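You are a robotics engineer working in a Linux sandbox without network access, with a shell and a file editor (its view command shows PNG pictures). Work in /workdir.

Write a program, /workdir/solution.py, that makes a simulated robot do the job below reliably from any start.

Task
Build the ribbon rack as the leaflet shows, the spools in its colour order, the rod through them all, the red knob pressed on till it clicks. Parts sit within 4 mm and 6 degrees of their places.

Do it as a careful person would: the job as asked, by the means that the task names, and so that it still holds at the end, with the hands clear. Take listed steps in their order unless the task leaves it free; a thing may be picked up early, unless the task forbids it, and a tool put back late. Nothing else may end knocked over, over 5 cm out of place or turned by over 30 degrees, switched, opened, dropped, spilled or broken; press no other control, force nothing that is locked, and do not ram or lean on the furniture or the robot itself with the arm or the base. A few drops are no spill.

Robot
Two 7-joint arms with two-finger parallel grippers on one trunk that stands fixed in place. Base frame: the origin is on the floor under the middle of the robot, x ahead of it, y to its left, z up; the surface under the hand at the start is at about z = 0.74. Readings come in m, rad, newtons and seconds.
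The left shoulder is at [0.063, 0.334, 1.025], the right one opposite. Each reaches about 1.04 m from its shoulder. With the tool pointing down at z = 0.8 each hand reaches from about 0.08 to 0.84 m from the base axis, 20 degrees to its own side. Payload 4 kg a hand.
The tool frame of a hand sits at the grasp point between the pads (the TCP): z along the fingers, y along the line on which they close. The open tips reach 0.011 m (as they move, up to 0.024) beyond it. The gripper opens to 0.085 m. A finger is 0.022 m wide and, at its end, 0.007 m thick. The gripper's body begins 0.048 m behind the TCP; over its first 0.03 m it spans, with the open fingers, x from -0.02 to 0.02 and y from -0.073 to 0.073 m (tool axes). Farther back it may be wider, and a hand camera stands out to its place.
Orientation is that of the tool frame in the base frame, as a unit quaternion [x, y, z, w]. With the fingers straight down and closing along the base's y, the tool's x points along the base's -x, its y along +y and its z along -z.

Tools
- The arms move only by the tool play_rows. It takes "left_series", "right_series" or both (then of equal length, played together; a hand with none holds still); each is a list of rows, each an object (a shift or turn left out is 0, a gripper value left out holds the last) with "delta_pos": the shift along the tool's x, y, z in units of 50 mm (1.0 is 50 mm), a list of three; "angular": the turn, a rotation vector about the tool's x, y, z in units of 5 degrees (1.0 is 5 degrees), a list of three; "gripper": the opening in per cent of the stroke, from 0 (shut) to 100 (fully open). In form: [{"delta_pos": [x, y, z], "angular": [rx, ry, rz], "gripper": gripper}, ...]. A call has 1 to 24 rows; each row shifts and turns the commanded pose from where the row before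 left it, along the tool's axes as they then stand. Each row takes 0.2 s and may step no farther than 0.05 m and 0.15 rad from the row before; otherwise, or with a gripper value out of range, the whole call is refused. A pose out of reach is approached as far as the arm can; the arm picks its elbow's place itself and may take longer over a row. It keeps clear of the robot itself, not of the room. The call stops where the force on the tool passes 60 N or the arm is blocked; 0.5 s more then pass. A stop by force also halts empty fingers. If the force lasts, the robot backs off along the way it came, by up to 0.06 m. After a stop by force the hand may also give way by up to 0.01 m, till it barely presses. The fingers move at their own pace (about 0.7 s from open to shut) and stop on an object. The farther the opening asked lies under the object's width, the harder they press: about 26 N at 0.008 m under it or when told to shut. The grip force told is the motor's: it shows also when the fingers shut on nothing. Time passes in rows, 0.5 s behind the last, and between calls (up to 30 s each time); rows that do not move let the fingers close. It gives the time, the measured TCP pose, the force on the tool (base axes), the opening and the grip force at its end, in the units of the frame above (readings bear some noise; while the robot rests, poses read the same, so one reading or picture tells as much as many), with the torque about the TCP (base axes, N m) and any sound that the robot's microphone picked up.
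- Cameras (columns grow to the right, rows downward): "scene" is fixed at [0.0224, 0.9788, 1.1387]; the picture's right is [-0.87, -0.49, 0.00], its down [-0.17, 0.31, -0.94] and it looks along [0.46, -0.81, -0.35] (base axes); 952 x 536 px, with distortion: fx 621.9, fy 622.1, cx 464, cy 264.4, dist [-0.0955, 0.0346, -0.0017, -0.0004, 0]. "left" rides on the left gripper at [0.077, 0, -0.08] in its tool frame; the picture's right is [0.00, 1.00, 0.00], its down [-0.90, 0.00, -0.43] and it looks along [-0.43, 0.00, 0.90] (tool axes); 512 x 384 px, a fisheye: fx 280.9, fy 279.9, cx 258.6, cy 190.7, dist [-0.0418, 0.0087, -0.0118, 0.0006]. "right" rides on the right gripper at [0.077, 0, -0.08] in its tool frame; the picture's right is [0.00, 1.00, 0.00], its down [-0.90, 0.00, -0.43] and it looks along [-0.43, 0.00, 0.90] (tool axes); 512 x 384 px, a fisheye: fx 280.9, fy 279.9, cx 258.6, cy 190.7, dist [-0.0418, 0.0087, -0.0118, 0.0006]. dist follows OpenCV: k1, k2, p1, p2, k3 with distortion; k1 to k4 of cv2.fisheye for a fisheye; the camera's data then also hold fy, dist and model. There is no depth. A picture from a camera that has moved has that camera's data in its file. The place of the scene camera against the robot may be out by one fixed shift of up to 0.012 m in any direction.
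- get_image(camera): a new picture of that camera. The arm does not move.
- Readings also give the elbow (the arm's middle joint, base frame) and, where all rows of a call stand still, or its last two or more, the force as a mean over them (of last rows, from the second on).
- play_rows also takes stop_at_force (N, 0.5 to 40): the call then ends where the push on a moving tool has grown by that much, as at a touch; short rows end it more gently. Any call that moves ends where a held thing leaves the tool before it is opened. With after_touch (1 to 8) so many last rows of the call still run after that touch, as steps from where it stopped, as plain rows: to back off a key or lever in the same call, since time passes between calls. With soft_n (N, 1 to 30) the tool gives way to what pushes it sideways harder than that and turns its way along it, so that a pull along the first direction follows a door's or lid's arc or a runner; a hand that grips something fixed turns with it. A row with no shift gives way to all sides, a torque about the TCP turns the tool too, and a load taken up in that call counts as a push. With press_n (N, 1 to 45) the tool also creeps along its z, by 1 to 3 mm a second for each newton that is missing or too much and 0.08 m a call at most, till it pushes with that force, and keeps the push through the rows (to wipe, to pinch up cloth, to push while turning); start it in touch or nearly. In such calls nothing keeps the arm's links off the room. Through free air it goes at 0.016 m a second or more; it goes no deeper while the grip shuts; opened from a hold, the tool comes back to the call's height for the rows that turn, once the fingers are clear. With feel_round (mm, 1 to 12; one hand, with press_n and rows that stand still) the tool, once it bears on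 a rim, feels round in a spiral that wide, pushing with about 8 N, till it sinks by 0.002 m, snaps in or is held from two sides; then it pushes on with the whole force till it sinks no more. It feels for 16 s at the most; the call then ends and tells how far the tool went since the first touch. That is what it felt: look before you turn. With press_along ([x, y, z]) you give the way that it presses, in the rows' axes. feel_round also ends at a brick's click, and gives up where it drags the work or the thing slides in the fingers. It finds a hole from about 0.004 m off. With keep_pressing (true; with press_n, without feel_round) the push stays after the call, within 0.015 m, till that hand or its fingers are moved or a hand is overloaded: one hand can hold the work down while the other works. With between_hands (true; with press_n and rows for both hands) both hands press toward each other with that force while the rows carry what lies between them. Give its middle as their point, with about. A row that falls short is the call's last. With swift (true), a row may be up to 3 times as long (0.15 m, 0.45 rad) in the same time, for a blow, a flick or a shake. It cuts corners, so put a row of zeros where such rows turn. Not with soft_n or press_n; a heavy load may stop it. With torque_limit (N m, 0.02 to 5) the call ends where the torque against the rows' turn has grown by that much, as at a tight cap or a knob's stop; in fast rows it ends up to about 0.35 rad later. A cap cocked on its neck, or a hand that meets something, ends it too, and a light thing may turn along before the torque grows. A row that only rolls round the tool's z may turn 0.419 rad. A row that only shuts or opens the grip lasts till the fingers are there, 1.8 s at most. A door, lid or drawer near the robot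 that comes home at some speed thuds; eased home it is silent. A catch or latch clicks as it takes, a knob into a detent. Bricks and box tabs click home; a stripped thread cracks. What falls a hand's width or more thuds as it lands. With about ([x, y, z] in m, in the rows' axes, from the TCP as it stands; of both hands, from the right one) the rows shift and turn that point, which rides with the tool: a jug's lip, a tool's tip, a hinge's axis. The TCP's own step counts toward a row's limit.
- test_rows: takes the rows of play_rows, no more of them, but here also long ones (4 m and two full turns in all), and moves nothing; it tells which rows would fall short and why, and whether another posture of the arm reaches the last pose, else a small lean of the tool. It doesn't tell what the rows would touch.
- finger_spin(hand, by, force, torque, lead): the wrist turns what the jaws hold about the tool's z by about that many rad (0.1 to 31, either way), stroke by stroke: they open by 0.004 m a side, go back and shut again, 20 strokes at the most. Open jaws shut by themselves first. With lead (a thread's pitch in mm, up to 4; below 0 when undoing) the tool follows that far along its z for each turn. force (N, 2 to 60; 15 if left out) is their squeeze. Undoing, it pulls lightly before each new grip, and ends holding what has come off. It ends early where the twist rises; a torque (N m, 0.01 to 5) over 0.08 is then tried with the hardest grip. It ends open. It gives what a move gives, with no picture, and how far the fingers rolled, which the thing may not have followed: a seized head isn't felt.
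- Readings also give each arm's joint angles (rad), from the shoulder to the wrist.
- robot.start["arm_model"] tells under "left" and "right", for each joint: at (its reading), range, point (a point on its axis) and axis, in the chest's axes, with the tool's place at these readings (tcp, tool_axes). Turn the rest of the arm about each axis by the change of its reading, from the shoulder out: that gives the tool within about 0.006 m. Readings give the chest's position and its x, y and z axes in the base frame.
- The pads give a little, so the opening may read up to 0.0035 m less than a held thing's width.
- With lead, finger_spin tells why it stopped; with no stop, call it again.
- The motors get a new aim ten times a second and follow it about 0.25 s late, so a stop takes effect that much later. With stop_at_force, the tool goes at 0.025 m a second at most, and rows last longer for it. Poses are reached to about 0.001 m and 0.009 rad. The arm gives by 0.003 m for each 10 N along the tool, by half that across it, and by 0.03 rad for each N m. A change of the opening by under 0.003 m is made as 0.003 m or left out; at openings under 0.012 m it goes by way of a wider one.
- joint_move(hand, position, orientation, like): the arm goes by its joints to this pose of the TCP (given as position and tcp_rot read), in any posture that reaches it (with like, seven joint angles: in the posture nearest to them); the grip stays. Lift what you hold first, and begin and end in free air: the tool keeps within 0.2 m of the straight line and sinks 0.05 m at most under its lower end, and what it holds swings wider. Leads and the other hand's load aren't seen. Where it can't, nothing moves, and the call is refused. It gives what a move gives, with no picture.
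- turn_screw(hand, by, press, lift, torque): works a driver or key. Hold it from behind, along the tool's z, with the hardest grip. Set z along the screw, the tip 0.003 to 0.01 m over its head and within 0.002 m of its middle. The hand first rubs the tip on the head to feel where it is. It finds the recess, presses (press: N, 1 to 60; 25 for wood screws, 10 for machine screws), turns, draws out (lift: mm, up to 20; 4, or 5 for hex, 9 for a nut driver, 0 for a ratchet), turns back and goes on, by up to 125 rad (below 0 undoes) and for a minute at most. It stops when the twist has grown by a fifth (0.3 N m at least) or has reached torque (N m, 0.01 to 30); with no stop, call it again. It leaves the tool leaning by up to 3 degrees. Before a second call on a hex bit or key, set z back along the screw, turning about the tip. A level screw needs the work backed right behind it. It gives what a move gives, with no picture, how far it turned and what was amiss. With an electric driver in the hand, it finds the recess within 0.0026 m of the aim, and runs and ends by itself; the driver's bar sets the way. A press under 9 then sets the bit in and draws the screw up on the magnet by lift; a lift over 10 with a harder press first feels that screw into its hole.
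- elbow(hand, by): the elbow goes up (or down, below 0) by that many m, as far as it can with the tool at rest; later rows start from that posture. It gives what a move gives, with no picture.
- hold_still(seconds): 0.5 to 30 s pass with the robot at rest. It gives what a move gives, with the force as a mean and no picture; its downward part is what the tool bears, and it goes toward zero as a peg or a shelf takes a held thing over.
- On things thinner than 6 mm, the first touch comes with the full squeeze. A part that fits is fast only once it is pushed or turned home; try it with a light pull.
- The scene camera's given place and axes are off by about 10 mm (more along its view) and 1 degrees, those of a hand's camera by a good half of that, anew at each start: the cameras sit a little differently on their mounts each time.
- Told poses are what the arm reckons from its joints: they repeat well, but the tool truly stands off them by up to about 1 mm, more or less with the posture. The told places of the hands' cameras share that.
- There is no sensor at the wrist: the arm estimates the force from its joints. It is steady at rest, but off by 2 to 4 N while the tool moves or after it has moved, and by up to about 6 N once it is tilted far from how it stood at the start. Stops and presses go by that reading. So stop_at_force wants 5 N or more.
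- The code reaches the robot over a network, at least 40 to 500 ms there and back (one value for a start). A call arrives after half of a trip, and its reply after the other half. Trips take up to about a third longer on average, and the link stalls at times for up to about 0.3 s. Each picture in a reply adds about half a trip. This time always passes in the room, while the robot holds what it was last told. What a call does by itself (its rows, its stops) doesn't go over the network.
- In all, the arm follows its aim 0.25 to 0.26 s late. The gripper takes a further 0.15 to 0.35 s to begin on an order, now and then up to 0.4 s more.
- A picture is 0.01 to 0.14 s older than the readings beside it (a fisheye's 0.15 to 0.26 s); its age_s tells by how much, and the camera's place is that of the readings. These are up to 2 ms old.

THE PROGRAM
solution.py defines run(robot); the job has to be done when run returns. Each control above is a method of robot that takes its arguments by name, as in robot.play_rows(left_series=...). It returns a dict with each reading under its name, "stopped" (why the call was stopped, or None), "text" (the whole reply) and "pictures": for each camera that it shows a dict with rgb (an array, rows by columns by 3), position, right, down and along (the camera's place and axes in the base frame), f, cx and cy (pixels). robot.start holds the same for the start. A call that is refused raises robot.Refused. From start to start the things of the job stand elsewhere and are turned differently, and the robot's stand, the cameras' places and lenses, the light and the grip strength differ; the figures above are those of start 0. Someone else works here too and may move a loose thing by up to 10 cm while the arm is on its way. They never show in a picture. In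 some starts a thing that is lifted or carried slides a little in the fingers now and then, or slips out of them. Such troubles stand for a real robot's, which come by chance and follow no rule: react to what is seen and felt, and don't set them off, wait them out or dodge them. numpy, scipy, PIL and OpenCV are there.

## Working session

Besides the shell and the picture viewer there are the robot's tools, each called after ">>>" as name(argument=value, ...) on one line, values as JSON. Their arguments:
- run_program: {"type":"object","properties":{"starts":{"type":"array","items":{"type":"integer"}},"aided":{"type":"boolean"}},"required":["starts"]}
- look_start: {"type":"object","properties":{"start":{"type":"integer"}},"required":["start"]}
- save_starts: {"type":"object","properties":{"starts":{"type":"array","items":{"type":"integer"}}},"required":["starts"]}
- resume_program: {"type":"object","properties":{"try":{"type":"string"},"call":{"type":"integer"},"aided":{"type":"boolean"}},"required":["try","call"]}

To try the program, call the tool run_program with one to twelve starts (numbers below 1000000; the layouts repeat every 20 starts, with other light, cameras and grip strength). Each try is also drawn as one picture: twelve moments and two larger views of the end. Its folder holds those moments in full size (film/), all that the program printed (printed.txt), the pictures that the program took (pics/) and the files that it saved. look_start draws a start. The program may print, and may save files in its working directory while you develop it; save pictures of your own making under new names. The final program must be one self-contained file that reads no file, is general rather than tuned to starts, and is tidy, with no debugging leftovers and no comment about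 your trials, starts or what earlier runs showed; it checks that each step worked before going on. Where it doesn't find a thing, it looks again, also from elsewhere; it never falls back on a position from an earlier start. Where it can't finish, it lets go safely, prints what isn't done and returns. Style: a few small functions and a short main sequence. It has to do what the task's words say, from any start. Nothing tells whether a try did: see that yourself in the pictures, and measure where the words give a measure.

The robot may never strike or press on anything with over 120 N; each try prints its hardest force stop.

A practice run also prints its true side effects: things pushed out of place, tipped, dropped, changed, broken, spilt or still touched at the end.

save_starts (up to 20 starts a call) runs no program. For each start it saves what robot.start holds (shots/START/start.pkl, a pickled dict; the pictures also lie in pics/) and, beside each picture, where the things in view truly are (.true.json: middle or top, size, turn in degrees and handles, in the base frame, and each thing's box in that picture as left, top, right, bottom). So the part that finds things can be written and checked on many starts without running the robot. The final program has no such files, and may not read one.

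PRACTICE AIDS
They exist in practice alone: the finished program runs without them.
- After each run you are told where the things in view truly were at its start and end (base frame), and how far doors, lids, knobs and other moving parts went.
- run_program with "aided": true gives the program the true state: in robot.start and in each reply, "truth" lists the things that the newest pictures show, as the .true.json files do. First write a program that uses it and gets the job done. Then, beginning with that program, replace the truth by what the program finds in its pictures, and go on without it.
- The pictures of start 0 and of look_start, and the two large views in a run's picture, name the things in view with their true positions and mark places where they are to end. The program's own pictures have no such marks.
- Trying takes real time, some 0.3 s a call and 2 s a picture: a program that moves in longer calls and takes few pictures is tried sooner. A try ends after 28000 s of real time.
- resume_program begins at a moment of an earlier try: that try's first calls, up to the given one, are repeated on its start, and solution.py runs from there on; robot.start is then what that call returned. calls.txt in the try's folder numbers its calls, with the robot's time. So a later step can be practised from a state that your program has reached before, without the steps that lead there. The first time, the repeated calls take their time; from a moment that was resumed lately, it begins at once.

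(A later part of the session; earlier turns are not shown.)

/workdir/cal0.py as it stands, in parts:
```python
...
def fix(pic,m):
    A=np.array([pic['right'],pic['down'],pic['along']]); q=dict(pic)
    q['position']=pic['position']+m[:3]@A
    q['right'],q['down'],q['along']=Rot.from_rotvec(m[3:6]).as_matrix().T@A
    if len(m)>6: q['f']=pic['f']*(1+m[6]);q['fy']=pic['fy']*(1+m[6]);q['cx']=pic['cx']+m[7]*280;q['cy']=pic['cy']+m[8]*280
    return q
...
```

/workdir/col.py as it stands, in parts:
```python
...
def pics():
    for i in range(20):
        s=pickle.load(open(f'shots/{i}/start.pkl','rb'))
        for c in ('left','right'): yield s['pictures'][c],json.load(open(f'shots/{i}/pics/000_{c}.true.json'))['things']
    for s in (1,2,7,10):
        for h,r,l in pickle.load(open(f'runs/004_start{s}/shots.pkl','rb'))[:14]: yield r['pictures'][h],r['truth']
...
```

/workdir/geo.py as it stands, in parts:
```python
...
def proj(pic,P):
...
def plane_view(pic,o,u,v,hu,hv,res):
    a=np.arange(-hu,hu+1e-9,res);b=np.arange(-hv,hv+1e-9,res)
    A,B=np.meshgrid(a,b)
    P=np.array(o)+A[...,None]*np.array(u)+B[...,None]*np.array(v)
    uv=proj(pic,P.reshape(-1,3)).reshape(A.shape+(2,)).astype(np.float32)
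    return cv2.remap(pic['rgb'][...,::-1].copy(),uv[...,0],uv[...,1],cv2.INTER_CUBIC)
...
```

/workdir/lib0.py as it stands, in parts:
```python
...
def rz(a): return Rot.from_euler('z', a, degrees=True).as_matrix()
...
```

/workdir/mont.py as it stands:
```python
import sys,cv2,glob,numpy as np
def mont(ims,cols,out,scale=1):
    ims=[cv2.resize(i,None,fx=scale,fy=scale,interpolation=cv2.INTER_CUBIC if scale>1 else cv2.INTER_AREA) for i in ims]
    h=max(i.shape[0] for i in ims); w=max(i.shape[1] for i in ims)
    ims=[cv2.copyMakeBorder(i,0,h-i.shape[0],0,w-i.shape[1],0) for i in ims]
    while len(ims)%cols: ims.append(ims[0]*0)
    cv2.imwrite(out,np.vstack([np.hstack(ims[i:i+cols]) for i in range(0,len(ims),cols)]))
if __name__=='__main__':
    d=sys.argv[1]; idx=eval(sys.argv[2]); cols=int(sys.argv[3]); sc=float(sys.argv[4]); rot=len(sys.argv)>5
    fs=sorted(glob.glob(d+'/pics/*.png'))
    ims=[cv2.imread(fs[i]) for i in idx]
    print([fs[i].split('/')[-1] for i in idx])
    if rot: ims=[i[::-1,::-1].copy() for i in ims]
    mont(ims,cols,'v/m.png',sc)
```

```bash
cd /workdir && mkdir -p src && cat > src/a_geometry.py <<'E'
"""Builds the ribbon rack: ends, spools, guide bars, rod and knob, in the leaflet's order.

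Lengths are in mm, angles in degrees, poses are 4x4 matrices in the robot's base frame.
In every part's own frame y runs along the rod (positive to the left) and z is up.
"""
import itertools

import cv2
import numpy as np
from scipy.ndimage import gaussian_filter1d
from scipy.spatial import ConvexHull
from scipy.spatial.transform import Rotation

TABLE = 740.0
UP = np.array([0.0, 0.0, 1.0])


# ---------------------------------------------------------------- poses

def shift(x=0.0, y=0.0, z=0.0):
    pose = np.eye(4)
    pose[:3, 3] = x, y, z
    return pose


def turn(x=0.0, y=0.0, z=0.0):
    pose = np.eye(4)
    pose[:3, :3] = cv2.Rodrigues(np.radians([x, y, z]))[0]
    return pose


def nudge(six):
    return shift(*six[:3]) @ turn(*six[3:6])


def nudged(pose, six):
    """The pose shifted along the base's axes and turned about them, round its own origin."""
    return shift(*(pose[:3, 3] + six[:3])) @ turn(*six[3:6]) @ shift(*-pose[:3, 3]) @ pose


def between(a, b):
    return np.linalg.solve(a, b)


def offset(a, b):
    """Shift and rotation vector of pose b in the axes of pose a."""
    pose = between(a, b)
    return np.r_[pose[:3, 3], Rotation.from_matrix(pose[:3, :3]).as_rotvec(degrees=True)]


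def carry(pose, points):
    return np.asarray(points, float) @ pose[:3, :3].T + pose[:3, 3]


def unit(vectors):
    return vectors / (np.linalg.norm(vectors, axis=-1, keepdims=True) + 1e-12)


def wrap(angle, period=360.0):
    return (angle + period / 2) % period - period / 2


def heading(pose):
    """How far the pose's y axis is turned from the base's, seen from above."""
    return np.degrees(np.arctan2(-pose[0, 1], pose[1, 1]))


def pointing_down(position, yaw, lean=0.0):
    """Tool pose with its camera on the right (yaw 90), far (180) or left (270) side."""
    return shift(*position) @ turn(z=yaw) @ turn(y=180 - lean)


# ---------------------------------------------------------------- shapes

def box(xs, ys, zs):
    return np.array(list(itertools.product(xs, ys, zs)), float)


def plate(outline, half):
    return np.array([(x, y, z) for x, z in outline for y in (-half, half)], float)


def lathe(*rings, sides=24):
    angles = np.linspace(0, 2 * np.pi, sides, endpoint=False)
    return np.array([(r * np.cos(a), y, r * np.sin(a)) for y, r in rings for a in angles])


class Shape:
    """A union of convex solids, with points strung along their edges."""

    def __init__(self, colour, solids, spacing=2.0):
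        self.colour, self.solids = colour, solids
        self.corners = np.vstack(solids)
        self.radius = np.linalg.norm(self.corners, axis=1).max()
        self.planes, edges = [], []
        for solid in solids:
            hull = ConvexHull(solid)
            self.planes.append(np.unique(hull.equations.round(6), axis=0))
            for face, k in itertools.product(range(len(hull.simplices)), range(3)):
                other = hull.neighbors[face, k]
                one, two = hull.equations[[face, other], :3]
                if other > face and one @ two < 0.9999:
                    a, b = solid[np.delete(hull.simplices[face], k)]
                    count = max(1, int(np.linalg.norm(b - a) / spacing))
                    edges += [(a + (b - a) * (i + 0.5) / count, unit(b - a), one, two) for i in range(count)]
        self.points, self.tangents, *self.sides = np.array(edges).transpose(1, 0, 2)

    def depth(self, pose, eye, rays):
        """How far each ray runs before it meets the shape."""
        eye, rays = (eye - pose[:3, 3]) @ pose[:3, :3], rays @ pose[:3, :3]
        depth = np.full(len(rays), np.inf)
        near = np.flatnonzero(np.linalg.norm(np.cross(rays, eye), axis=1) < self.radius)
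        for planes in self.planes if len(near) else []:
            slope = rays[near] @ planes[:, :3].T + 1e-12
            reach = -(planes[:, :3] @ eye + planes[:, 3]) / slope
            enter = np.where(slope < 0, reach, 0).max(axis=1)
            leave = np.where(slope > 0, reach, np.inf).min(axis=1)
            depth[near] = np.minimum(depth[near], np.where(enter < leave, enter, np.inf))
        return depth

    def gap(self, pose, points):
        """About how far each point lies outside the shape."""
        points = (points - pose[:3, 3]) @ pose[:3, :3]
        return np.min([(points @ p[:, :3].T + p[:, 3]).max(axis=1) for p in self.planes], axis=0)
E
cat > src/b_parts.py <<'E'


def mirrored(solids, axes):
    return solids + [solid * axes for solid in solids]


BASE = Shape("wood", [box((-62, 62), (-112, 112), (-14, 0)), box((-25, 25), (-88, 88), (0, 15))], 3.0)
END = Shape("wood", [plate([(-37, -26), (37, -26), (37, 2.5), (26, 30), (13, 38), (-13, 38), (-26, 30), (-37, 2.5)], 5),
                     box((-20, 20), (-5, 5), (-38, -20)), box((-58, 58), (-5, 5), (-26, -9.5))]
            + mirrored([box((30, 46), (-5, 5), (-20, 2.5)), box((52, 58), (-5, 5), (-20, 2.5))], (-1, 1, 1)))
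BAR = Shape("walnut", [box((-2.5, 2.5), (-106, 106), (-11, 11))])
ROD = Shape("wood", [lathe((-121, 2.5), (-115, 6), (100, 6)), lathe((97, 13), (119, 13), (121, 11))])
KNOB = Shape("red", [lathe((-12, 11), (-10, 13), (10, 13), (12, 11))])


def fingertip(width):
    """How far the fingertips reach beyond the TCP at this opening."""
    return np.interp(width, (0, 10, 25, 59, 85), (24, 24, 23.5, 19, 11))


def pads(width):
    tip = fingertip(width)
    return Shape("black", mirrored([box((-11, 11), (width / 2, width / 2 + 7), (tip - 37, tip))], (1, -1, 1)), 1.0)


def knuckles(width):
    tip, y = fingertip(width), width / 2
    back = np.vstack([box((-8, 8), (y + 3, y + 12), (tip - 1,)), box((-9, 9), (y + 3, y + 17), (tip - 38,))])
    link = np.vstack([box((-16, 16), (y - 3, y + 22), (tip - 33,)), box((-21, 21), (0, 73), (-48, -70))])
    return Shape("black", mirrored([back, link], (1, -1, 1)), 8.0)
E
cat > src/c_vision.py <<'E'


# ---------------------------------------------------------------- seeing

# Hue, its half range, and the range of saturation, once the table is balanced to grey.
COLOURS = {"wood": (33, 7, 0.28, 0.72), "walnut": (18, 10, 0.2, 0.62), "red": (3, 9, 0.52, 1),
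           "pink": (345, 12, 0.22, 0.56), "orange": (22, 7, 0.62, 1), "yellow": (47, 8, 0.5, 1),
           "green": (135, 30, 0.25, 1), "blue": (218, 16, 0.36, 1), "purple": (281, 25, 0.22, 1)}
CAMERA = shift(77.5, 0, -80) @ turn(y=-25.5) @ turn(z=90)


def sample(image, pixels):
    pixels = pixels.astype(np.float32)
    return cv2.remap(image, pixels[..., 0], pixels[..., 1], cv2.INTER_LINEAR)


class View:
    """One picture of a hand's fisheye camera, with the place that it was taken from."""

    def __init__(self, picture, mount, width):
        told = shift(*1000 * np.asarray(picture["position"]))
        told[:3, :3] = Rotation.from_matrix(np.c_[picture["right"], picture["down"], picture["along"]]).as_matrix()
        self.tool = told @ np.linalg.inv(CAMERA)
        self.camera = self.tool @ mount
        self.pads, self.knuckles = pads(width), knuckles(width)
        self.focal = np.array([picture["f"], picture["fy"]])
        self.centre = np.array([picture["cx"], picture["cy"]])
        self.lens = np.r_[np.asarray(picture["dist"])[3::-1], 1.0]
        rgb = np.asarray(picture["rgb"], np.float32) + 1
        flat = cv2.blur(rgb, (5, 5))[::4, ::4].reshape(-1, 3)
        grey = flat[(flat.min(axis=1) > np.maximum(50, 0.8 * flat.max(axis=1))) & (flat.max(axis=1) < 250)]
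        cast = np.median(grey / grey.mean(axis=1, keepdims=True), axis=0) if len(grey) > 100 else 1.0
        self.rgb = rgb / np.float32(cast)
        self.hsv = cv2.cvtColor(cv2.GaussianBlur(self.rgb, (0, 0), 0.7), cv2.COLOR_RGB2HSV)
        self.masks = {}

    def mask(self, colour):
        if colour not in self.masks:
            hue, saturation, value = self.hsv.transpose(2, 0, 1)
            if colour == "black":
                found = (value < 0.55 * np.percentile(value, 75)) & (value * saturation < 18)
            else:
                middle, half, low, high = COLOURS[colour]
                found = (abs(wrap(hue - middle)) < half) & (saturation > low) & (saturation <= high)
                found &= value * saturation > 8
            self.masks[colour] = found.astype(np.float32)
        return self.masks[colour]

    def pixels(self, points, camera=None):
        camera = self.camera if camera is None else camera
        local = (points - camera[:3, 3]) @ camera[:3, :3]
        angle = np.arctan2(np.linalg.norm(local[..., :2], axis=-1), local[..., 2])
        bent = angle * np.polyval(self.lens, np.minimum(angle, 1.15) ** 2)
        return unit(local[..., :2]) * bent[..., None] * self.focal + self.centre

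    def shows(self, pixels):
        size = np.array(self.rgb.shape[1::-1])
        inside = np.all((pixels > 4) & (pixels < size - 5), axis=-1)
        return inside & (np.linalg.norm((pixels - self.centre) / self.focal, axis=-1) < 0.93)


def outline(view, camera, shape, pose, others):
    """The shape's edge points that stand out against another colour, their pixels and outward normals."""
    eye = camera[:3, 3]
    sight = unit((eye - pose[:3, 3]) @ pose[:3, :3] - shape.points)
    one, two = ((side * sight).sum(axis=1) for side in shape.sides)
    rounded = (shape.sides[0] * shape.sides[1]).sum(axis=1) > 0.9
    rim = (one * two < 0) & (rounded | (np.maximum(one, two) > 0.15))
    points = carry(pose, shape.points[rim])
    outward = unit(np.cross(sight[rim], shape.tangents[rim]))
    outward *= np.sign((outward * (shape.sides[0] + shape.sides[1])[rim]).sum(axis=1))[:, None]
    distance = np.linalg.norm(points - eye, axis=1)
    step = outward @ pose[:3, :3].T * distance[:, None] / view.focal[0]
    pixels = view.pixels(points, camera)
    along = unit(view.pixels(carry(pose, shape.points[rim] + 0.1 * shape.tangents[rim]), camera) - pixels)
    normals = along[:, ::-1] * (1, -1)
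    normals *= np.sign((normals * (view.pixels(points + step, camera) - pixels)).sum(axis=1))[:, None]
    inner, close, outer = (unit(points + k * step - eye) for k in (-2, 0.3, 3))
    seen = view.shows(pixels) & np.isinf(shape.depth(pose, eye, close)) & np.isinf(shape.depth(pose, eye, outer))
    for other, place in others:
        depth = np.minimum(other.depth(place, eye, inner), other.depth(place, eye, outer))
        seen &= np.isinf(depth) if other.colour == shape.colour else depth > distance
    return shape.points[rim][seen], pixels[seen], normals[seen]


def find_edges(view, colour, pixels, normals, reach):
    """How many pixels along each normal the colour ends, and whether it does."""
    steps = np.arange(-reach - 4, reach + 4.1, 0.5)
    lines = pixels[:, None] + steps[:, None] * normals[:, None]
    rgb = sample(view.rgb, lines)
    strength = -rgb.max(axis=2) if colour == "black" else np.ptp(rgb, axis=2)
    ending = -gaussian_filter1d(sample(view.mask(colour), lines), 2.5, order=1, mode="nearest")
    rough = (ending * np.exp(-0.3 * (steps / reach) ** 2)).argmax(axis=1)
    slope = -gaussian_filter1d(strength, 1.5, order=1, mode="nearest")
    near = abs(steps - steps[rough, None]) <= 1.5
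    peak = np.where(near, slope, -np.inf).argmax(axis=1).clip(1, len(steps) - 2)
    rows = np.arange(len(peak))
    before, top, after = (slope[rows, peak + k] for k in (-1, 0, 1))
    where = steps[peak] + (0.25 * (after - before) / np.maximum(2 * top - before - after, 1e-6)).clip(-0.5, 0.5)
    return where, (ending[rows, rough] > 0.09) & (top > 0.7) & (abs(where) <= reach)


def fit(model, spread, reaches):
    """Finds the parameters, near zero by their spread, that lay the model's outlines on the pictures' edges.

    model(parameters) lists (view, camera pose, shape, its pose, other shapes with their poses).
    Returns the parameters, and for each entry how many outline points matched and were expected.
    """
    spread = np.asarray(spread, float)
    x = np.zeros(len(spread))
    for reach in reaches:
        matches, expected = [], []
        for view, camera, shape, pose, others in model(x * spread):
            points, pixels, normals = outline(view, camera, shape, pose, others)
            where, good = find_edges(view, shape.colour, pixels, normals, reach) if len(points) else (np.zeros(0), [])
            matches.append((points[good], (pixels + where[:, None] * normals)[good], normals[good]))
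            expected.append(len(points))

        def misses(x):
            return [((view.pixels(carry(pose, points), camera) - edges) * normals).sum(axis=1)
                    for (view, camera, _, pose, _), (points, edges, normals) in zip(model(x * spread), matches)]

        miss = np.concatenate(misses(x))
        slopes = np.array([(np.concatenate(misses(x + d)) - miss) / 1e-3 for d in 1e-3 * np.eye(len(x))])
        step = np.zeros(len(x))
        for scale in np.linspace(reach, max(0.4, reach / 5), 6):
            weights = 1 / (1 + ((miss + step @ slopes) / scale) ** 2) ** 2
            step = -np.linalg.solve((slopes * weights) @ slopes.T + np.eye(len(x)), (slopes * weights) @ miss + x)
        x = x + step
    return x * spread, np.array([(abs(miss) < 1.2).sum() for miss in misses(x)]), np.array(expected)
E
cat > build.sh <<'E'
cd /workdir; cat src/[a-z]_*.py > core.py
E
cat > dbg.py <<'E'
from core import *
import pickle
from mont import mont
np.set_printoptions(precision=2,suppress=True,linewidth=170)
def draw(view,items,camera=None,scale=3,crop=None,others=()):
    camera=view.camera if camera is None else camera
    im=cv2.resize(np.clip(view.rgb[...,::-1],0,255).astype(np.uint8),None,fx=scale,fy=scale,interpolation=cv2.INTER_CUBIC)
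    for shape,pose in items:
        P,px,n=outline(view,camera,shape,pose,[o for o in others if o[0] is not shape])
        for u,v in px: cv2.circle(im,(int(round((u+.5)*scale-.5)),int(round((v+.5)*scale-.5))),1,(0,255,0),-1)
    if crop: im=im[crop[1]*scale:crop[3]*scale,crop[0]*scale:crop[2]*scale]
    return im
E
sh build.sh; cat > t1.py <<'E'
from dbg import *
import time
ims=[];M=[]
for s in (1,2,7,10):
    S=pickle.load(open(f'runs/004_start{s}/shots.pkl','rb'))
    t=[t for t in S[2][1]['truth'] if 'base' in t['name']][0]
    B0=shift(t['centre'][0]*1000,t['centre'][1]*1000,754)@turn(z=t['yaw']+90)
    for h,sl,fl in (('left',S[2:8],S[14:19]),('right',S[8:14],S[19:24])):
        V=[View(r['pictures'][h],CAMERA,l[h+'_grip_width']*1000) for _,r,l in sl]
        o=[]
        for v,(_,r,l) in zip(V,sl):
            T=shift(*np.array(l[h+'_position'])*1000);T[:3,:3]=Rotation.from_quat(l[h+'_tcp_rot']).as_matrix();o.append(offset(T,v.tool))
        def model(x): return [(v,shift(*x[12+3*i:15+3*i])@v.tool@nudged(CAMERA,x[:6]),BASE,nudged(B0,x[6:12]),[(v.knuckles,v.tool)]) for i,v in enumerate(V)]
        t0=time.time()
        x,a,b=fit(model,[6,6,6,.7,.7,.7,9,9,3,.05,.05,3]+[0.3]*18,(20,12,6,3,2,2))
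        print(s,h,np.mean(o,0),x[:6],x[6:12],a.sum(),b.sum(),'%.2f %.1fs'%(x[12:].std(),time.time()-t0))
        m=nudged(CAMERA,x[:6]);M.append((m,[(r['pictures'][h],l[h+'_grip_width']*1000) for _,r,l in fl]))
        if s in(1,7) and h=='left':
          for k in (0,3):
            v=View(fl[k][1]['pictures'][h],m,fl[k][2][h+'_grip_width']*1000); v.rgb=255*(v.rgb/255)**0.6
            ims.append(draw(v,[(v.pads,v.tool),(v.knuckles,v.tool)],crop=(60,200,460,384),scale=4))
mont(ims,1,'v/m.png',0.6);pickle.dump(M,open('fing.pkl','wb'))
E
python3 t1.py
```

```text
1 left [-0.83 -0.33  0.38  0.01  0.03  0.08] [ 5.48  3.71  1.04 -0.46 -0.01 -0.22] [ 0.08  0.43  1.18 -0.01 -0.03 -0.32] 1197 1280 0.20 0.4s
1 right [-0.35 -0.39 -0.16  0.02 -0.01  0.07] [ 1.81  2.34  0.17  0.28 -0.16 -0.35] [ 0.23  0.82  1.37 -0.01 -0.03 -0.07] 1191 1261 0.08 0.4s
2 left [-0.64  0.29  0.52 -0.04 -0.02 -0.02] [ 2.07  1.74 -0.15  0.69 -0.3   0.7 ] [ 0.06 -1.44  0.24 -0.01 -0.03 -0.62] 1191 1275 0.15 0.4s
2 right [-1.22  0.1  -0.53 -0.01  0.05 -0.09] [ 2.54  2.63 -6.92 -0.14  0.13 -0.72] [-0.45 -0.88  0.29 -0.02 -0.03  0.41] 1200 1268 0.16 0.4s
7 left [-0.11 -0.24  0.6   0.06  0.03 -0.02] [-0.62 -4.94  4.18 -0.35 -0.54  0.26] [ 0.3   1.15  3.17 -0.01 -0.02  0.4 ] 1139 1262 0.34 0.4s
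7 right [-0.23  0.51 -0.51  0.07  0.01 -0.01] [ 1.71 -4.42 -4.67 -0.31 -0.55  0.21] [-0.04  0.29  0.95  0.   -0.03  0.22] 1184 1235 0.20 0.4s
10 left [-0.68  0.19  0.19 -0.    0.03  0.02] [ 0.27  2.91 -9.07 -0.38 -0.16  0.13] [ 0.39 -0.62 -0.21 -0.01 -0.03  0.32] 1102 1181 0.17 0.4s
10 right [-1.12  0.12 -0.29  0.05  0.02 -0.02] [ 4.55 -0.5  -9.18  0.03 -0.55 -0.5 ] [-0.78  0.    0.05 -0.02 -0.02  0.75] 1118 1203 0.15 0.4s
```

View /workdir/v/m.png

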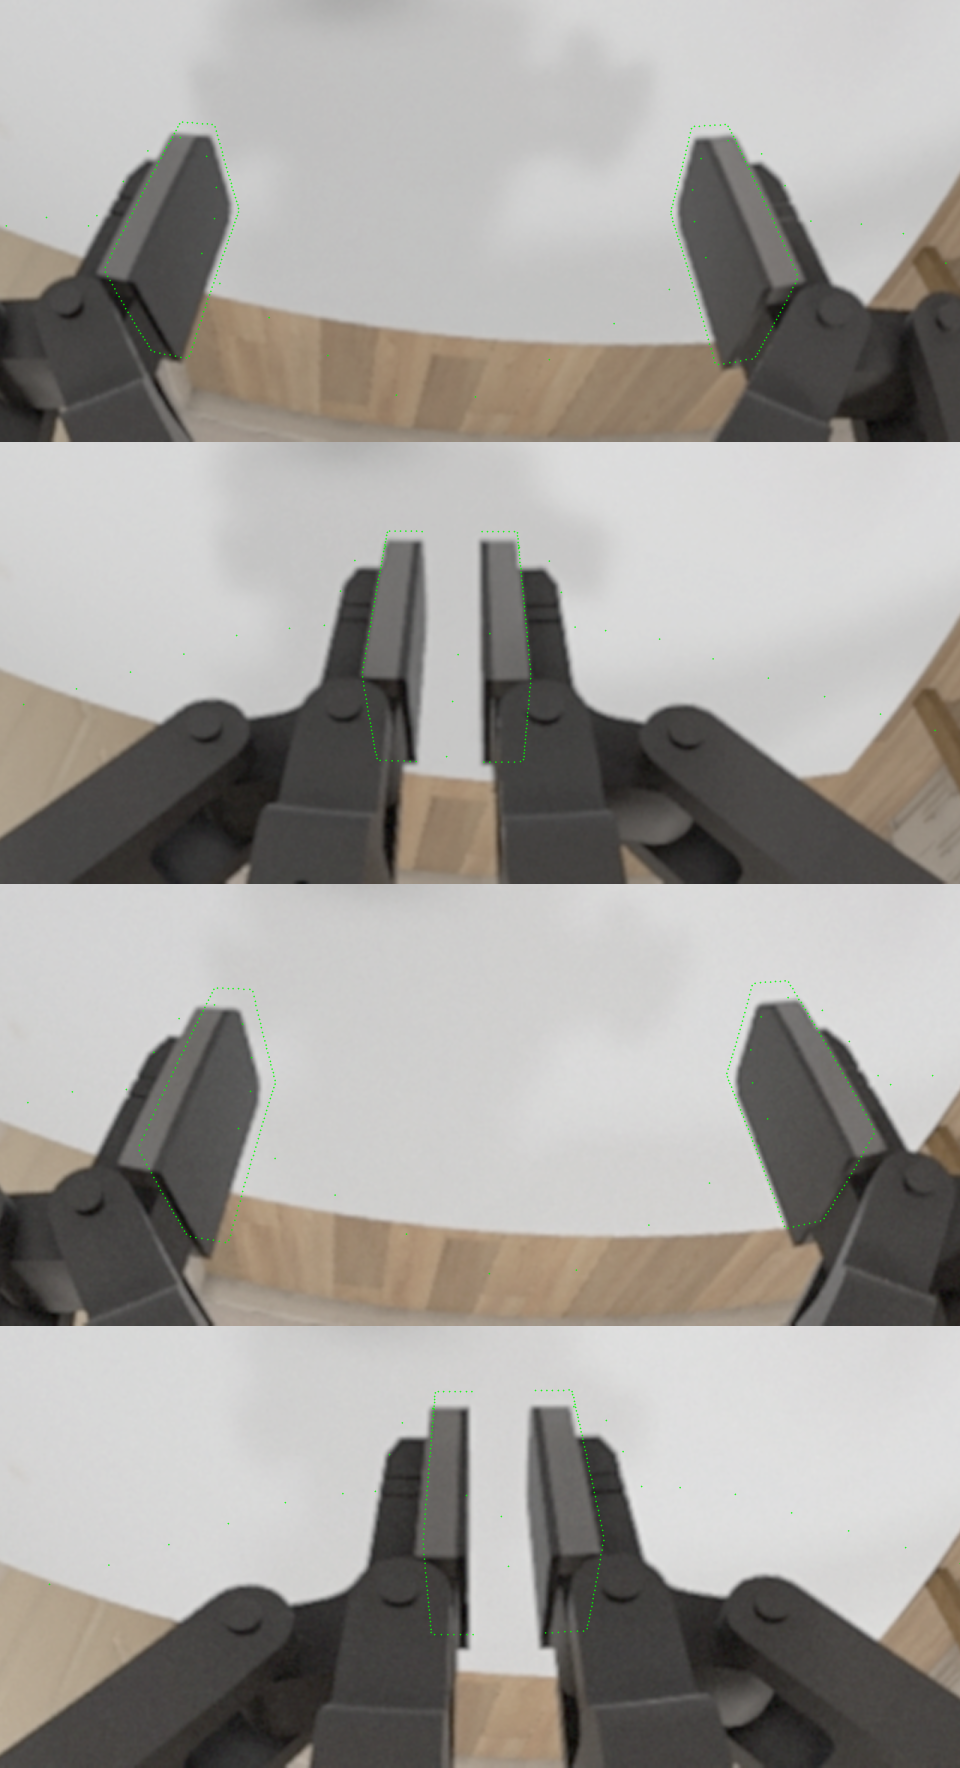

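```bash
cd /workdir && python3 - <<'E'
import re
p='src/c_vision.py';s=open(p).read()
s=s.replace('CAMERA = shift(77.5, 0, -80) @ turn(y=-25.5) @ turn(z=90)\n','')
s=s.replace('''    def __init__(self, picture, mount, width):
        told = shift(*1000 * np.asarray(picture["position"]))
        told[:3, :3] = Rotation.from_matrix(np.c_[picture["right"], picture["down"], picture["along"]]).as_matrix()
        self.tool = told @ np.linalg.inv(CAMERA)
        self.camera = self.tool @ mount
''','''    def __init__(self, picture, correction, tool, width):
        axes = np.c_[picture["right"], picture["down"], picture["along"]]
        self.told = shift(*1000 * np.asarray(picture["position"]))
        self.told[:3, :3] = Rotation.from_matrix(axes).as_matrix()
        self.camera, self.tool = self.told @ correction, tool
''')
open(p,'w').write(s)
p='src/b_parts.py';s=open(p).read()
s=s[:s.index('def knuckles')]+'''def knuckles(width):
    tip, y = fingertip(width), width / 2
    back = np.vstack([box((-7, 7), (y + 6, y + 12), (tip - 2,)), box((-8, 9), (y + 6, y + 17), (tip - 38,))])
    link = np.vstack([box((-20.5, 20.5), (y + 1, y + 14), (tip - 38,)), box((-14, 14), (y + 32,), (tip - 45,)),
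                      box((-21, 21), (6, 70), (-80,))])
    return Shape("black", mirrored([back, link], (1, -1, 1)), 8.0)
'''
open(p,'w').write(s)
E
cat >> dbg.py <<'E'
def toolpose(l,h):
    T=shift(*np.array(l[h+'_position'])*1000);T[:3,:3]=Rotation.from_quat(l[h+'_tcp_rot']).as_matrix();return T
def mk(shot,c=np.eye(4)):
    h,r,l=shot; return View(r['pictures'][h],c,toolpose(l,h),l[h+'_grip_width']*1000)
E
sh build.sh; cat > t1.py <<'E'
from dbg import *
ims=[];X=[]
PAD=Shape('black',[box((-11,11),(0,7.3),(-37,0))],1.0)
for s in (1,2,7,10):
    S=pickle.load(open(f'runs/004_start{s}/shots.pkl','rb'))
    t=[t for t in S[2][1]['truth'] if 'base' in t['name']][0]
    B0=shift(t['centre'][0]*1000,t['centre'][1]*1000,754)@turn(z=t['yaw']+90)
    for h,sl,fl in (('left',S[2:8],S[14:19]),('right',S[8:14],S[19:24])):
        V=[mk(a) for a in sl];F=[mk(a) for a in fl[:4]];W=[a[2][h+'_grip_width']*1000 for a in fl]
        def model(x): return [(v,shift(*x[20+3*i:23+3*i])@v.told@nudge(x[:6]),BASE,nudged(B0,x[6:12]),[(v.knuckles,v.tool),(v.pads,v.tool)]) for i,v in enumerate(V)]+[
           (v,v.told@nudge(x[:6]),PAD,v.tool@turn(z=a)@shift(0,W[i]/2+x[12+i],fingertip(W[i])+x[16+i]),[(v.knuckles,v.tool)]) for i,v in enumerate(F) for a in (0,180)]
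        x,a,b=fit(model,[6,6,6,.7,.7,.7,9,9,1,.05,.05,3]+[1]*8+[0.3]*18,(20,20,12,6,3,2,2))
        print(s,h,x[:6],x[8].round(2),x[12:20],a[6:].sum(),b[6:].sum(),'%.2f'%(x[20:].std()));X.append(x)
print(np.mean(X,0)[8:20],np.std(X,0)[8:20])
E
python3 t1.py
```

```text
1 left [ 3.22 -6.99 -0.31 -0.19  0.59  0.01] 0.04 [ 0.65  0.46 -0.61 -0.63  0.54  0.69 -1.95 -2.22] 274 348 0.24
1 right [ 2.88 -2.43  0.29 -0.22 -0.22 -0.41] 0.42 [ 1.16  0.82 -5.32 -5.37  0.82  1.38 -2.84 -0.86] 273 490 0.13
2 left [-1.   -1.94 -0.92 -0.32 -0.43 -0.02] 0.11 [ 1.09  0.8  -0.22 -0.65  0.97  1.14 -1.2  -1.12] 293 354 0.23
2 right [ 4.68 -0.18 -7.06  0.    0.06 -0.1 ] 0.02 [ 0.54  0.4  -5.49 -5.5   0.46  0.62 -0.82 -1.03] 282 494 0.23
7 left [-1.79 -4.05  6.07 -0.93 -0.4   0.68] 1.51 [ 1.35  0.92 -0.28 -0.45  0.39  0.66 -1.78 -1.77] 275 342 0.36
7 right [-4.23 -0.49 -4.35 -0.68  0.14  0.23] 0.39 [ 0.52  0.33 -5.66 -5.55 -0.27 -0.13 -0.09 -0.37] 280 499 0.21
10 left [ 1.66  3.76 -8.4  -0.16  0.5   0.39] -0.09 [ 1.15  0.78 -0.37 -0.54  1.2   1.32 -1.12 -1.13] 281 360 0.16
10 right [ -0.15  -0.59 -10.2   -0.61   0.14  -0.37] 0.01 [ 0.7   0.45 -5.56 -5.67 -0.03  0.01 -0.16 -0.15] 276 496 0.15
[ 0.3  -0.01 -0.03  0.06  0.89  0.62 -2.94 -3.05  0.51  0.71 -1.24 -1.08] [0.49 0.01 0.01 0.3  0.31 0.22 2.57 2.48 0.46 0.53 0.87 0.63]
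```

```bash
cd /workdir && cat >> t1.py <<'E'
print(W)
for i in range(4):
    v=F[i]; v.rgb=255*(v.rgb/255)**0.6
    ims.append(draw(v,[(v.pads,v.tool)],camera=v.told@nudge(x[:6]),crop=(110,200,410,320),scale=3,others=[(v.knuckles,v.tool)]))
mont(ims,2,'v/m.png',0.8)
E
python3 t1.py | tail -1
```

```text
[85.1, 59.2, 25.3, 10.3, 0.0]
```

View /workdir/v/m.png

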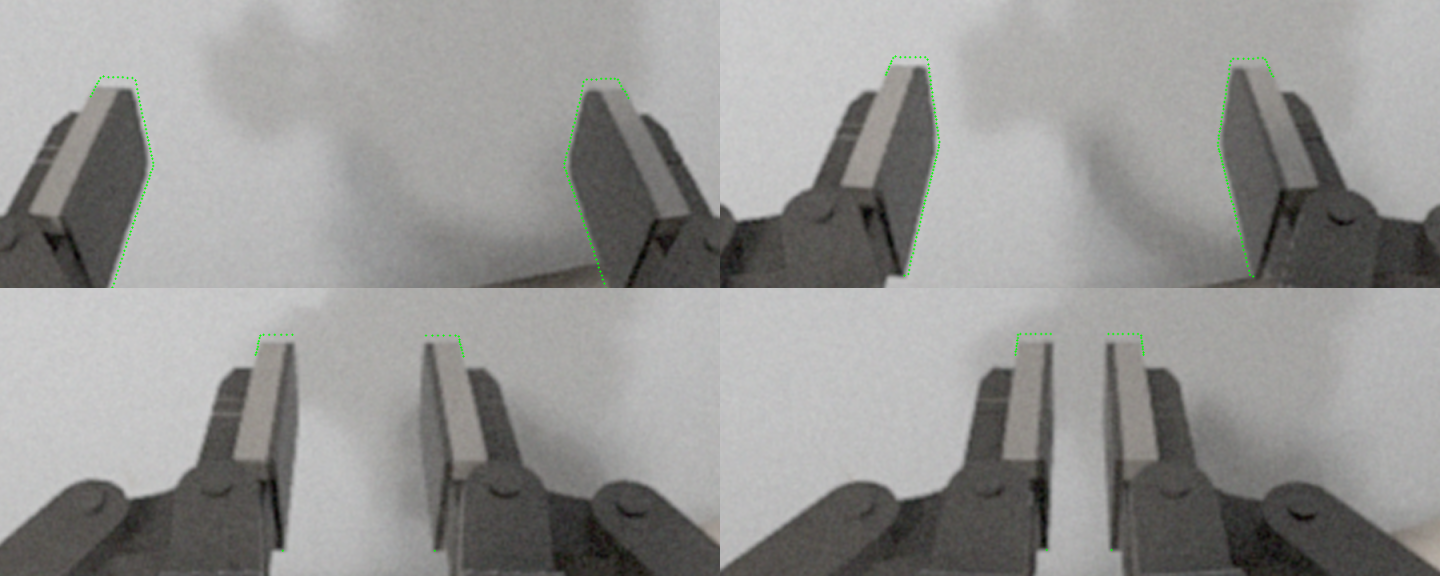

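```bash
cd /workdir && python3 - <<'E'
p='src/b_parts.py';s=open(p).read()
s=s[:s.index('def pads')]+'''def pads(width):
    tip, y = fingertip(width), width / 2
    return Shape("black", mirrored([box((-11, 11), (y, y + 1), (tip - 37, tip))], (1, -1, 1)), 1.0)


def knuckles(width):
    tip, y = fingertip(width), width / 2
    back = np.vstack([box((-7, 11.5), (y + 2, y + 8), (tip - 37, tip - 1)), box((7,), (y + 12,), (tip - 2,)),
                      box((11.5,), (y, y + 8), (tip + 1,)), box((-8, 9), (y + 17,), (tip - 38,))])
    link = np.vstack([box((-20.5, 20.5), (y + 1, y + 14), (tip - 38,)), box((-14, 14), (y + 32,), (tip - 45,)),
                      box((-21, 21), (6, 70), (-80,))])
    return Shape("black", mirrored([back, link], (1, -1, 1)), 8.0)
'''
open(p,'w').write(s)
E
sh build.sh; cat > t1.py <<'E'
from dbg import *
import sys
ims=[];X=[]
PAD=Shape('black',[box((-11,11),(0,1),(-37,0))],1.0)
for s in (1,2,7,10):
    S=pickle.load(open(f'runs/004_start{s}/shots.pkl','rb'))
    t=[t for t in S[2][1]['truth'] if 'base' in t['name']][0]
    B0=shift(t['centre'][0]*1000,t['centre'][1]*1000,754)@turn(z=t['yaw']+90)
    for h,sl,fl in (('left',S[2:8],S[14:19]),('right',S[8:14],S[19:24])):
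        V=[mk(a) for a in sl];F=[mk(a) for a in fl[:2]];W=[a[2][h+'_grip_width']*1000 for a in fl]
        def model(x): return [(v,shift(*x[20+3*i:23+3*i])@v.told@nudge(x[:6]),BASE,nudged(B0,x[6:12]),[(v.knuckles,v.tool),(v.pads,v.tool)]) for i,v in enumerate(V)]+[
           (v,v.told@nudge(x[:6]),PAD,v.tool@shift(x[12])@turn(z=a)@shift(0,W[i]/2+x[13],fingertip(W[i])+x[16+i]),[(v.knuckles,v.tool)]) for i,v in enumerate(F) for a in (0,180)]
        x,a,b=fit(model,[6,6,6,.7,.7,.7,9,9,3,.05,.05,3]+[2]*8+[0.3]*18,(20,20,12,6,3,2,2))
        # lens check
        from scipy.optimize import least_squares
        obs=[]
        for v,c,sh,po,ot in model(x)[:6]:
            P,px,n=outline(v,c,sh,po,ot);w,g=find_edges(v,'wood',px,n,2);obs.append((P[g],(px+w[:,None]*n)[g],n[g]))
        def res(y):
            xx=x.copy();xx[:12]=y[:12];xx[20:]=y[17:]
            o=[]
            for (v,c,sh,po,ot),(P,e,n) in zip(model(xx),obs):
                u=v.pixels(carry(po,P),c)-v.centre
                u=u*(1+y[12]/100+y[16]/100*(u*u).sum(1,keepdims=True)/280**2)+v.centre+y[13:15]
                o.append(((u-e)*n).sum(1)+y[15])
            return np.r_[np.concatenate(o),y[17:]*2,y[9:11]*20]
        y=least_squares(res,np.r_[x[:12],0,0,0,0,0,x[20:]],loss='soft_l1',f_scale=0.5).x
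        print(s,h,x[8].round(2),x[[12,13,16,17]],a[6:].sum(),b[6:].sum(),'%.2f'%(x[20:].std()),'lens',y[8].round(2),y[12:17],np.std(res(y)).round(2),y[17:].std().round(2));X.append(x)
print(np.mean(X,0)[[8,12,13,16,17]],np.std(X,0)[[8,12,13,16,17]])
E
python3 t1.py
```

```text
1 left 0.92 [ 0.22  0.19 -1.53 -1.11] 186 186 0.19 lens 1.15 [ 1.06  2.24 -1.18 -0.64 -1.03] 0.19 0.33
1 right 1.03 [ 1.43  0.36 -1.68 -0.6 ] 128 174 0.09 lens 1.37 [ 1.42 -0.97 -1.46 -0.69 -1.17] 0.21 0.2
2 left 0.1 [ 1.49  0.31 -0.7  -0.32] 181 182 0.22 lens 0.42 [ 1.53 -0.03 -0.82 -0.58 -1.12] 0.18 0.29
2 right 0.16 [ 0.35  0.15 -0.82 -0.57] 152 191 0.19 lens 0.41 [ 1.61  1.54 -1.13 -0.61 -1.44] 0.21 0.31
7 left 2.49 [ 0.92  0.39 -3.05 -2.28] 161 163 0.34 lens 3.41 [ 2.04 -1.09 -2.44 -1.09 -2.29] 0.35 0.72
7 right 0.61 [ 0.3   0.17 -1.44 -1.03] 153 185 0.20 lens 1.69 [ 2.38 -1.94 -1.07 -1.26 -3.2 ] 0.31 0.3
10 left -0.38 [ 1.97  0.13 -0.81 -0.51] 183 186 0.16 lens 0.3 [ 1.14 -1.01 -2.96 -0.74 -1.37] 0.23 0.32
10 right -0.13 [ 0.68  0.18 -1.24 -0.81] 149 184 0.15 lens 0.29 [ 1.78 -1.3  -1.83 -0.95 -2.21] 0.27 0.23
[ 0.6   0.92  0.24 -1.41 -0.9 ] [0.85 0.61 0.1  0.71 0.58]
```

```bash
cd /workdir && cat > t2.py <<'E'
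from cal0 import *
from scipy.sparse import lil_matrix
np.set_printoptions(precision=2,suppress=True,linewidth=170)
S=pickle.load(open('runs/002_start0/shots.pkl','rb'));m=np.load('m003.npy')[:6]
raw=[r['pictures'][h] for h,r,l in S];pics=[fix(p,m) for p in raw]
Y=rz(-8);up=Y@np.array([0.45,0,0.893]);u=Y@np.array([0,-1,0.]);n=np.cross(u,up)
def views(d): 
    o=np.array([0.70,0.186,0.873])+n*d
    return o,[cv2.cvtColor(plane_view(p,o,u,-up,0.21,0.15,0.0005),cv2.COLOR_BGR2GRAY) for p in pics]
def hp(i): i=np.log(i.astype(np.float32)+5);return np.clip(128+150*(cv2.GaussianBlur(i,(0,0),1.5)-cv2.GaussianBlur(i,(0,0),10)),0,255).astype(np.uint8)
d=max(np.arange(-0.02,0.02,0.002),key=lambda d:np.corrcoef(*[hp(views(d)[1][k])[250:550,250:600].ravel() for k in(4,6)])[0,1])
o,I=views(d);H=[hp(i) for i in I]
pts=cv2.goodFeaturesToTrack(H[0],250,0.02,22).reshape(-1,2);obs=[]
W=lambda q:o+np.outer(q[:,0]*0.0005-0.21,u)-np.outer(q[:,1]*0.0005-0.15,up)
for k in range(10):
    q,st,er=cv2.calcOpticalFlowPyrLK(H[0],H[k],pts,None,winSize=(25,25),maxLevel=1)
    px=proj(pics[k],W(q));ok=(st[:,0]>0)&(er[:,0]<7)&(px>12).all(1)&(px<[500,372]).all(1)&(np.linalg.norm(q-pts,axis=1)<12)
    obs.append((np.flatnonzero(ok),px[ok]))
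print([len(a) for a,b in obs])
for free in (0,1):
    def res(x):
        P=W(pts+x[65:].reshape(-1,2));R=[]
        for k,(i,px) in enumerate(obs):
            q=fix(pics[k],np.r_[x[5+6*k:11+6*k]/1000,x[0]/100,x[1:3]/280]);q['dist']=q['dist']+[x[3]/100,0,0,0];q['fy']*=1+x[4]/100
            R.append((proj(q,P[i])-px).ravel())
        return np.r_[np.concatenate(R),x[:5]*(0.01 if free else 100),x[5:65]*0.05]
    r=least_squares(res,np.zeros(65+pts.size),loss='soft_l1',f_scale=0.2,max_nfev=25)
    print(free,r.x[:5],np.median(abs(r.fun)).round(3),r.cost)
print(r.x[5:65].reshape(-1,6))
E
timeout 500 python3 t2.py
```

```text
[227, 80, 123, 89, 115, 166, 125, 101, 128, 93]
0 [-0.02 -0.   -0.    0.18 -0.16] 0.31 287.6335164409874
1 [-1.27  0.98 -3.72  0.72  0.34] 0.069 67.06847351095482
[[  0.44  -3.55  -0.34 -29.68   0.58   1.23]
 [ -0.86   3.88  -3.01 -24.78  -1.24   4.55]
 [  0.06   1.46  -3.54 -32.91   1.34   0.5 ]
 [  0.28   2.06  -3.95 -30.34   0.62  -4.49]
 [ -0.37   2.42   0.17 -32.54  -2.61   4.5 ]
 [ -0.03   0.98  -0.44 -34.07  -0.25  -0.41]
 [  0.42   2.05   0.01 -33.86  -0.2   -5.24]
 [ -0.07   1.41   4.02 -34.85  -1.46   3.61]
 [  0.2    0.8    3.71 -35.57  -0.89  -1.9 ]
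 [ -0.03   1.86   2.93 -35.49  -1.05  -5.75]]
```

```bash
cd /workdir && sed -i "s/r=least_squares(res,np.zeros(65+pts.size),loss='soft_l1',f_scale=0.2,max_nfev=25)/r=least_squares(res,least_squares(res,np.zeros(65+pts.size),max_nfev=12).x,loss='soft_l1',f_scale=0.2,max_nfev=40)/; s/^print(r.x.5:65.*//" t2.py; timeout 550 python3 t2.py
```

```text
[227, 80, 123, 89, 115, 166, 125, 101, 128, 93]
0 [-0.  0. -0.  0.  0.] 0.065 68.52073206979291
1 [-1.29  0.98 -3.72  0.73  0.34] 0.069 67.04552225056551
```

```bash
cd /workdir && python3 - <<'E'
p='src/c_vision.py';s=open(p).read()
s=s.replace("    rgb = sample(view.rgb, lines)\n","    rgb = 255 * (sample(view.rgb, lines) / 255) ** 2.2\n").replace("(top > 0.7)","(top > 0.2)")
open(p,'w').write(s)
p='t1.py';s=open(p).read()
s=s.replace("u=v.pixels(carry(po,P),c)-v.centre","u=v.pixels(carry(po,P*(1+y[12:15]/[62,112,14])),c)").replace("                u=u*(1+y[12]/100+y[16]/100*(u*u).sum(1,keepdims=True)/280**2)+v.centre+y[13:15]\n","")
open(p,'w').write(s)
E
sh build.sh; python3 t1.py
```

```text
1 left -0.07 [-0.18 -0.06 -0.86 -0.65] 201 201 0.24 lens 0.01 [ -0.01   0.29  -0.19  -0.36 -41.82] 0.25 0.35
1 right 0.44 [ 0.95  0.15 -1.12 -0.31] 140 189 0.11 lens 0.69 [-0.1   0.1  -0.64 -0.27 61.08] 0.34 0.12
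2 left -1.0 [ 1.18  0.04 -0.13 -0.03] 200 200 0.20 lens -1.4 [-0.8  -0.76 -0.6   0.31 -5.22] 0.21 0.17
2 right -0.66 [ 0.02 -0.01 -0.31 -0.12] 162 201 0.19 lens -0.92 [-0.17  0.23 -0.54 -0.01 14.33] 0.29 0.23
7 left 1.62 [-0.11  0.19 -2.45 -1.82] 173 176 0.33 lens 2.5 [-0.91 -1.23  0.27  0.02  1.93] 0.28 0.77
7 right -0.08 [-0.1  -0.05 -0.83 -0.64] 168 200 0.16 lens 0.39 [  -0.35   -0.1    -2.44   -0.03 -127.18] 0.38 0.3
10 left -1.48 [ 1.56 -0.14 -0.1  -0.03] 200 202 0.14 lens -1.53 [ -0.98  -1.13  -0.93   0.09 -81.14] 0.27 0.21
10 right -1.02 [ 0.4  -0.06 -0.84 -0.66] 160 196 0.13 lens -1.0 [ -0.21   0.04  -0.55  -0.35 107.38] 0.28 0.19
[-0.28  0.46  0.01 -0.83 -0.53] [0.93 0.63 0.1  0.71 0.55]
```

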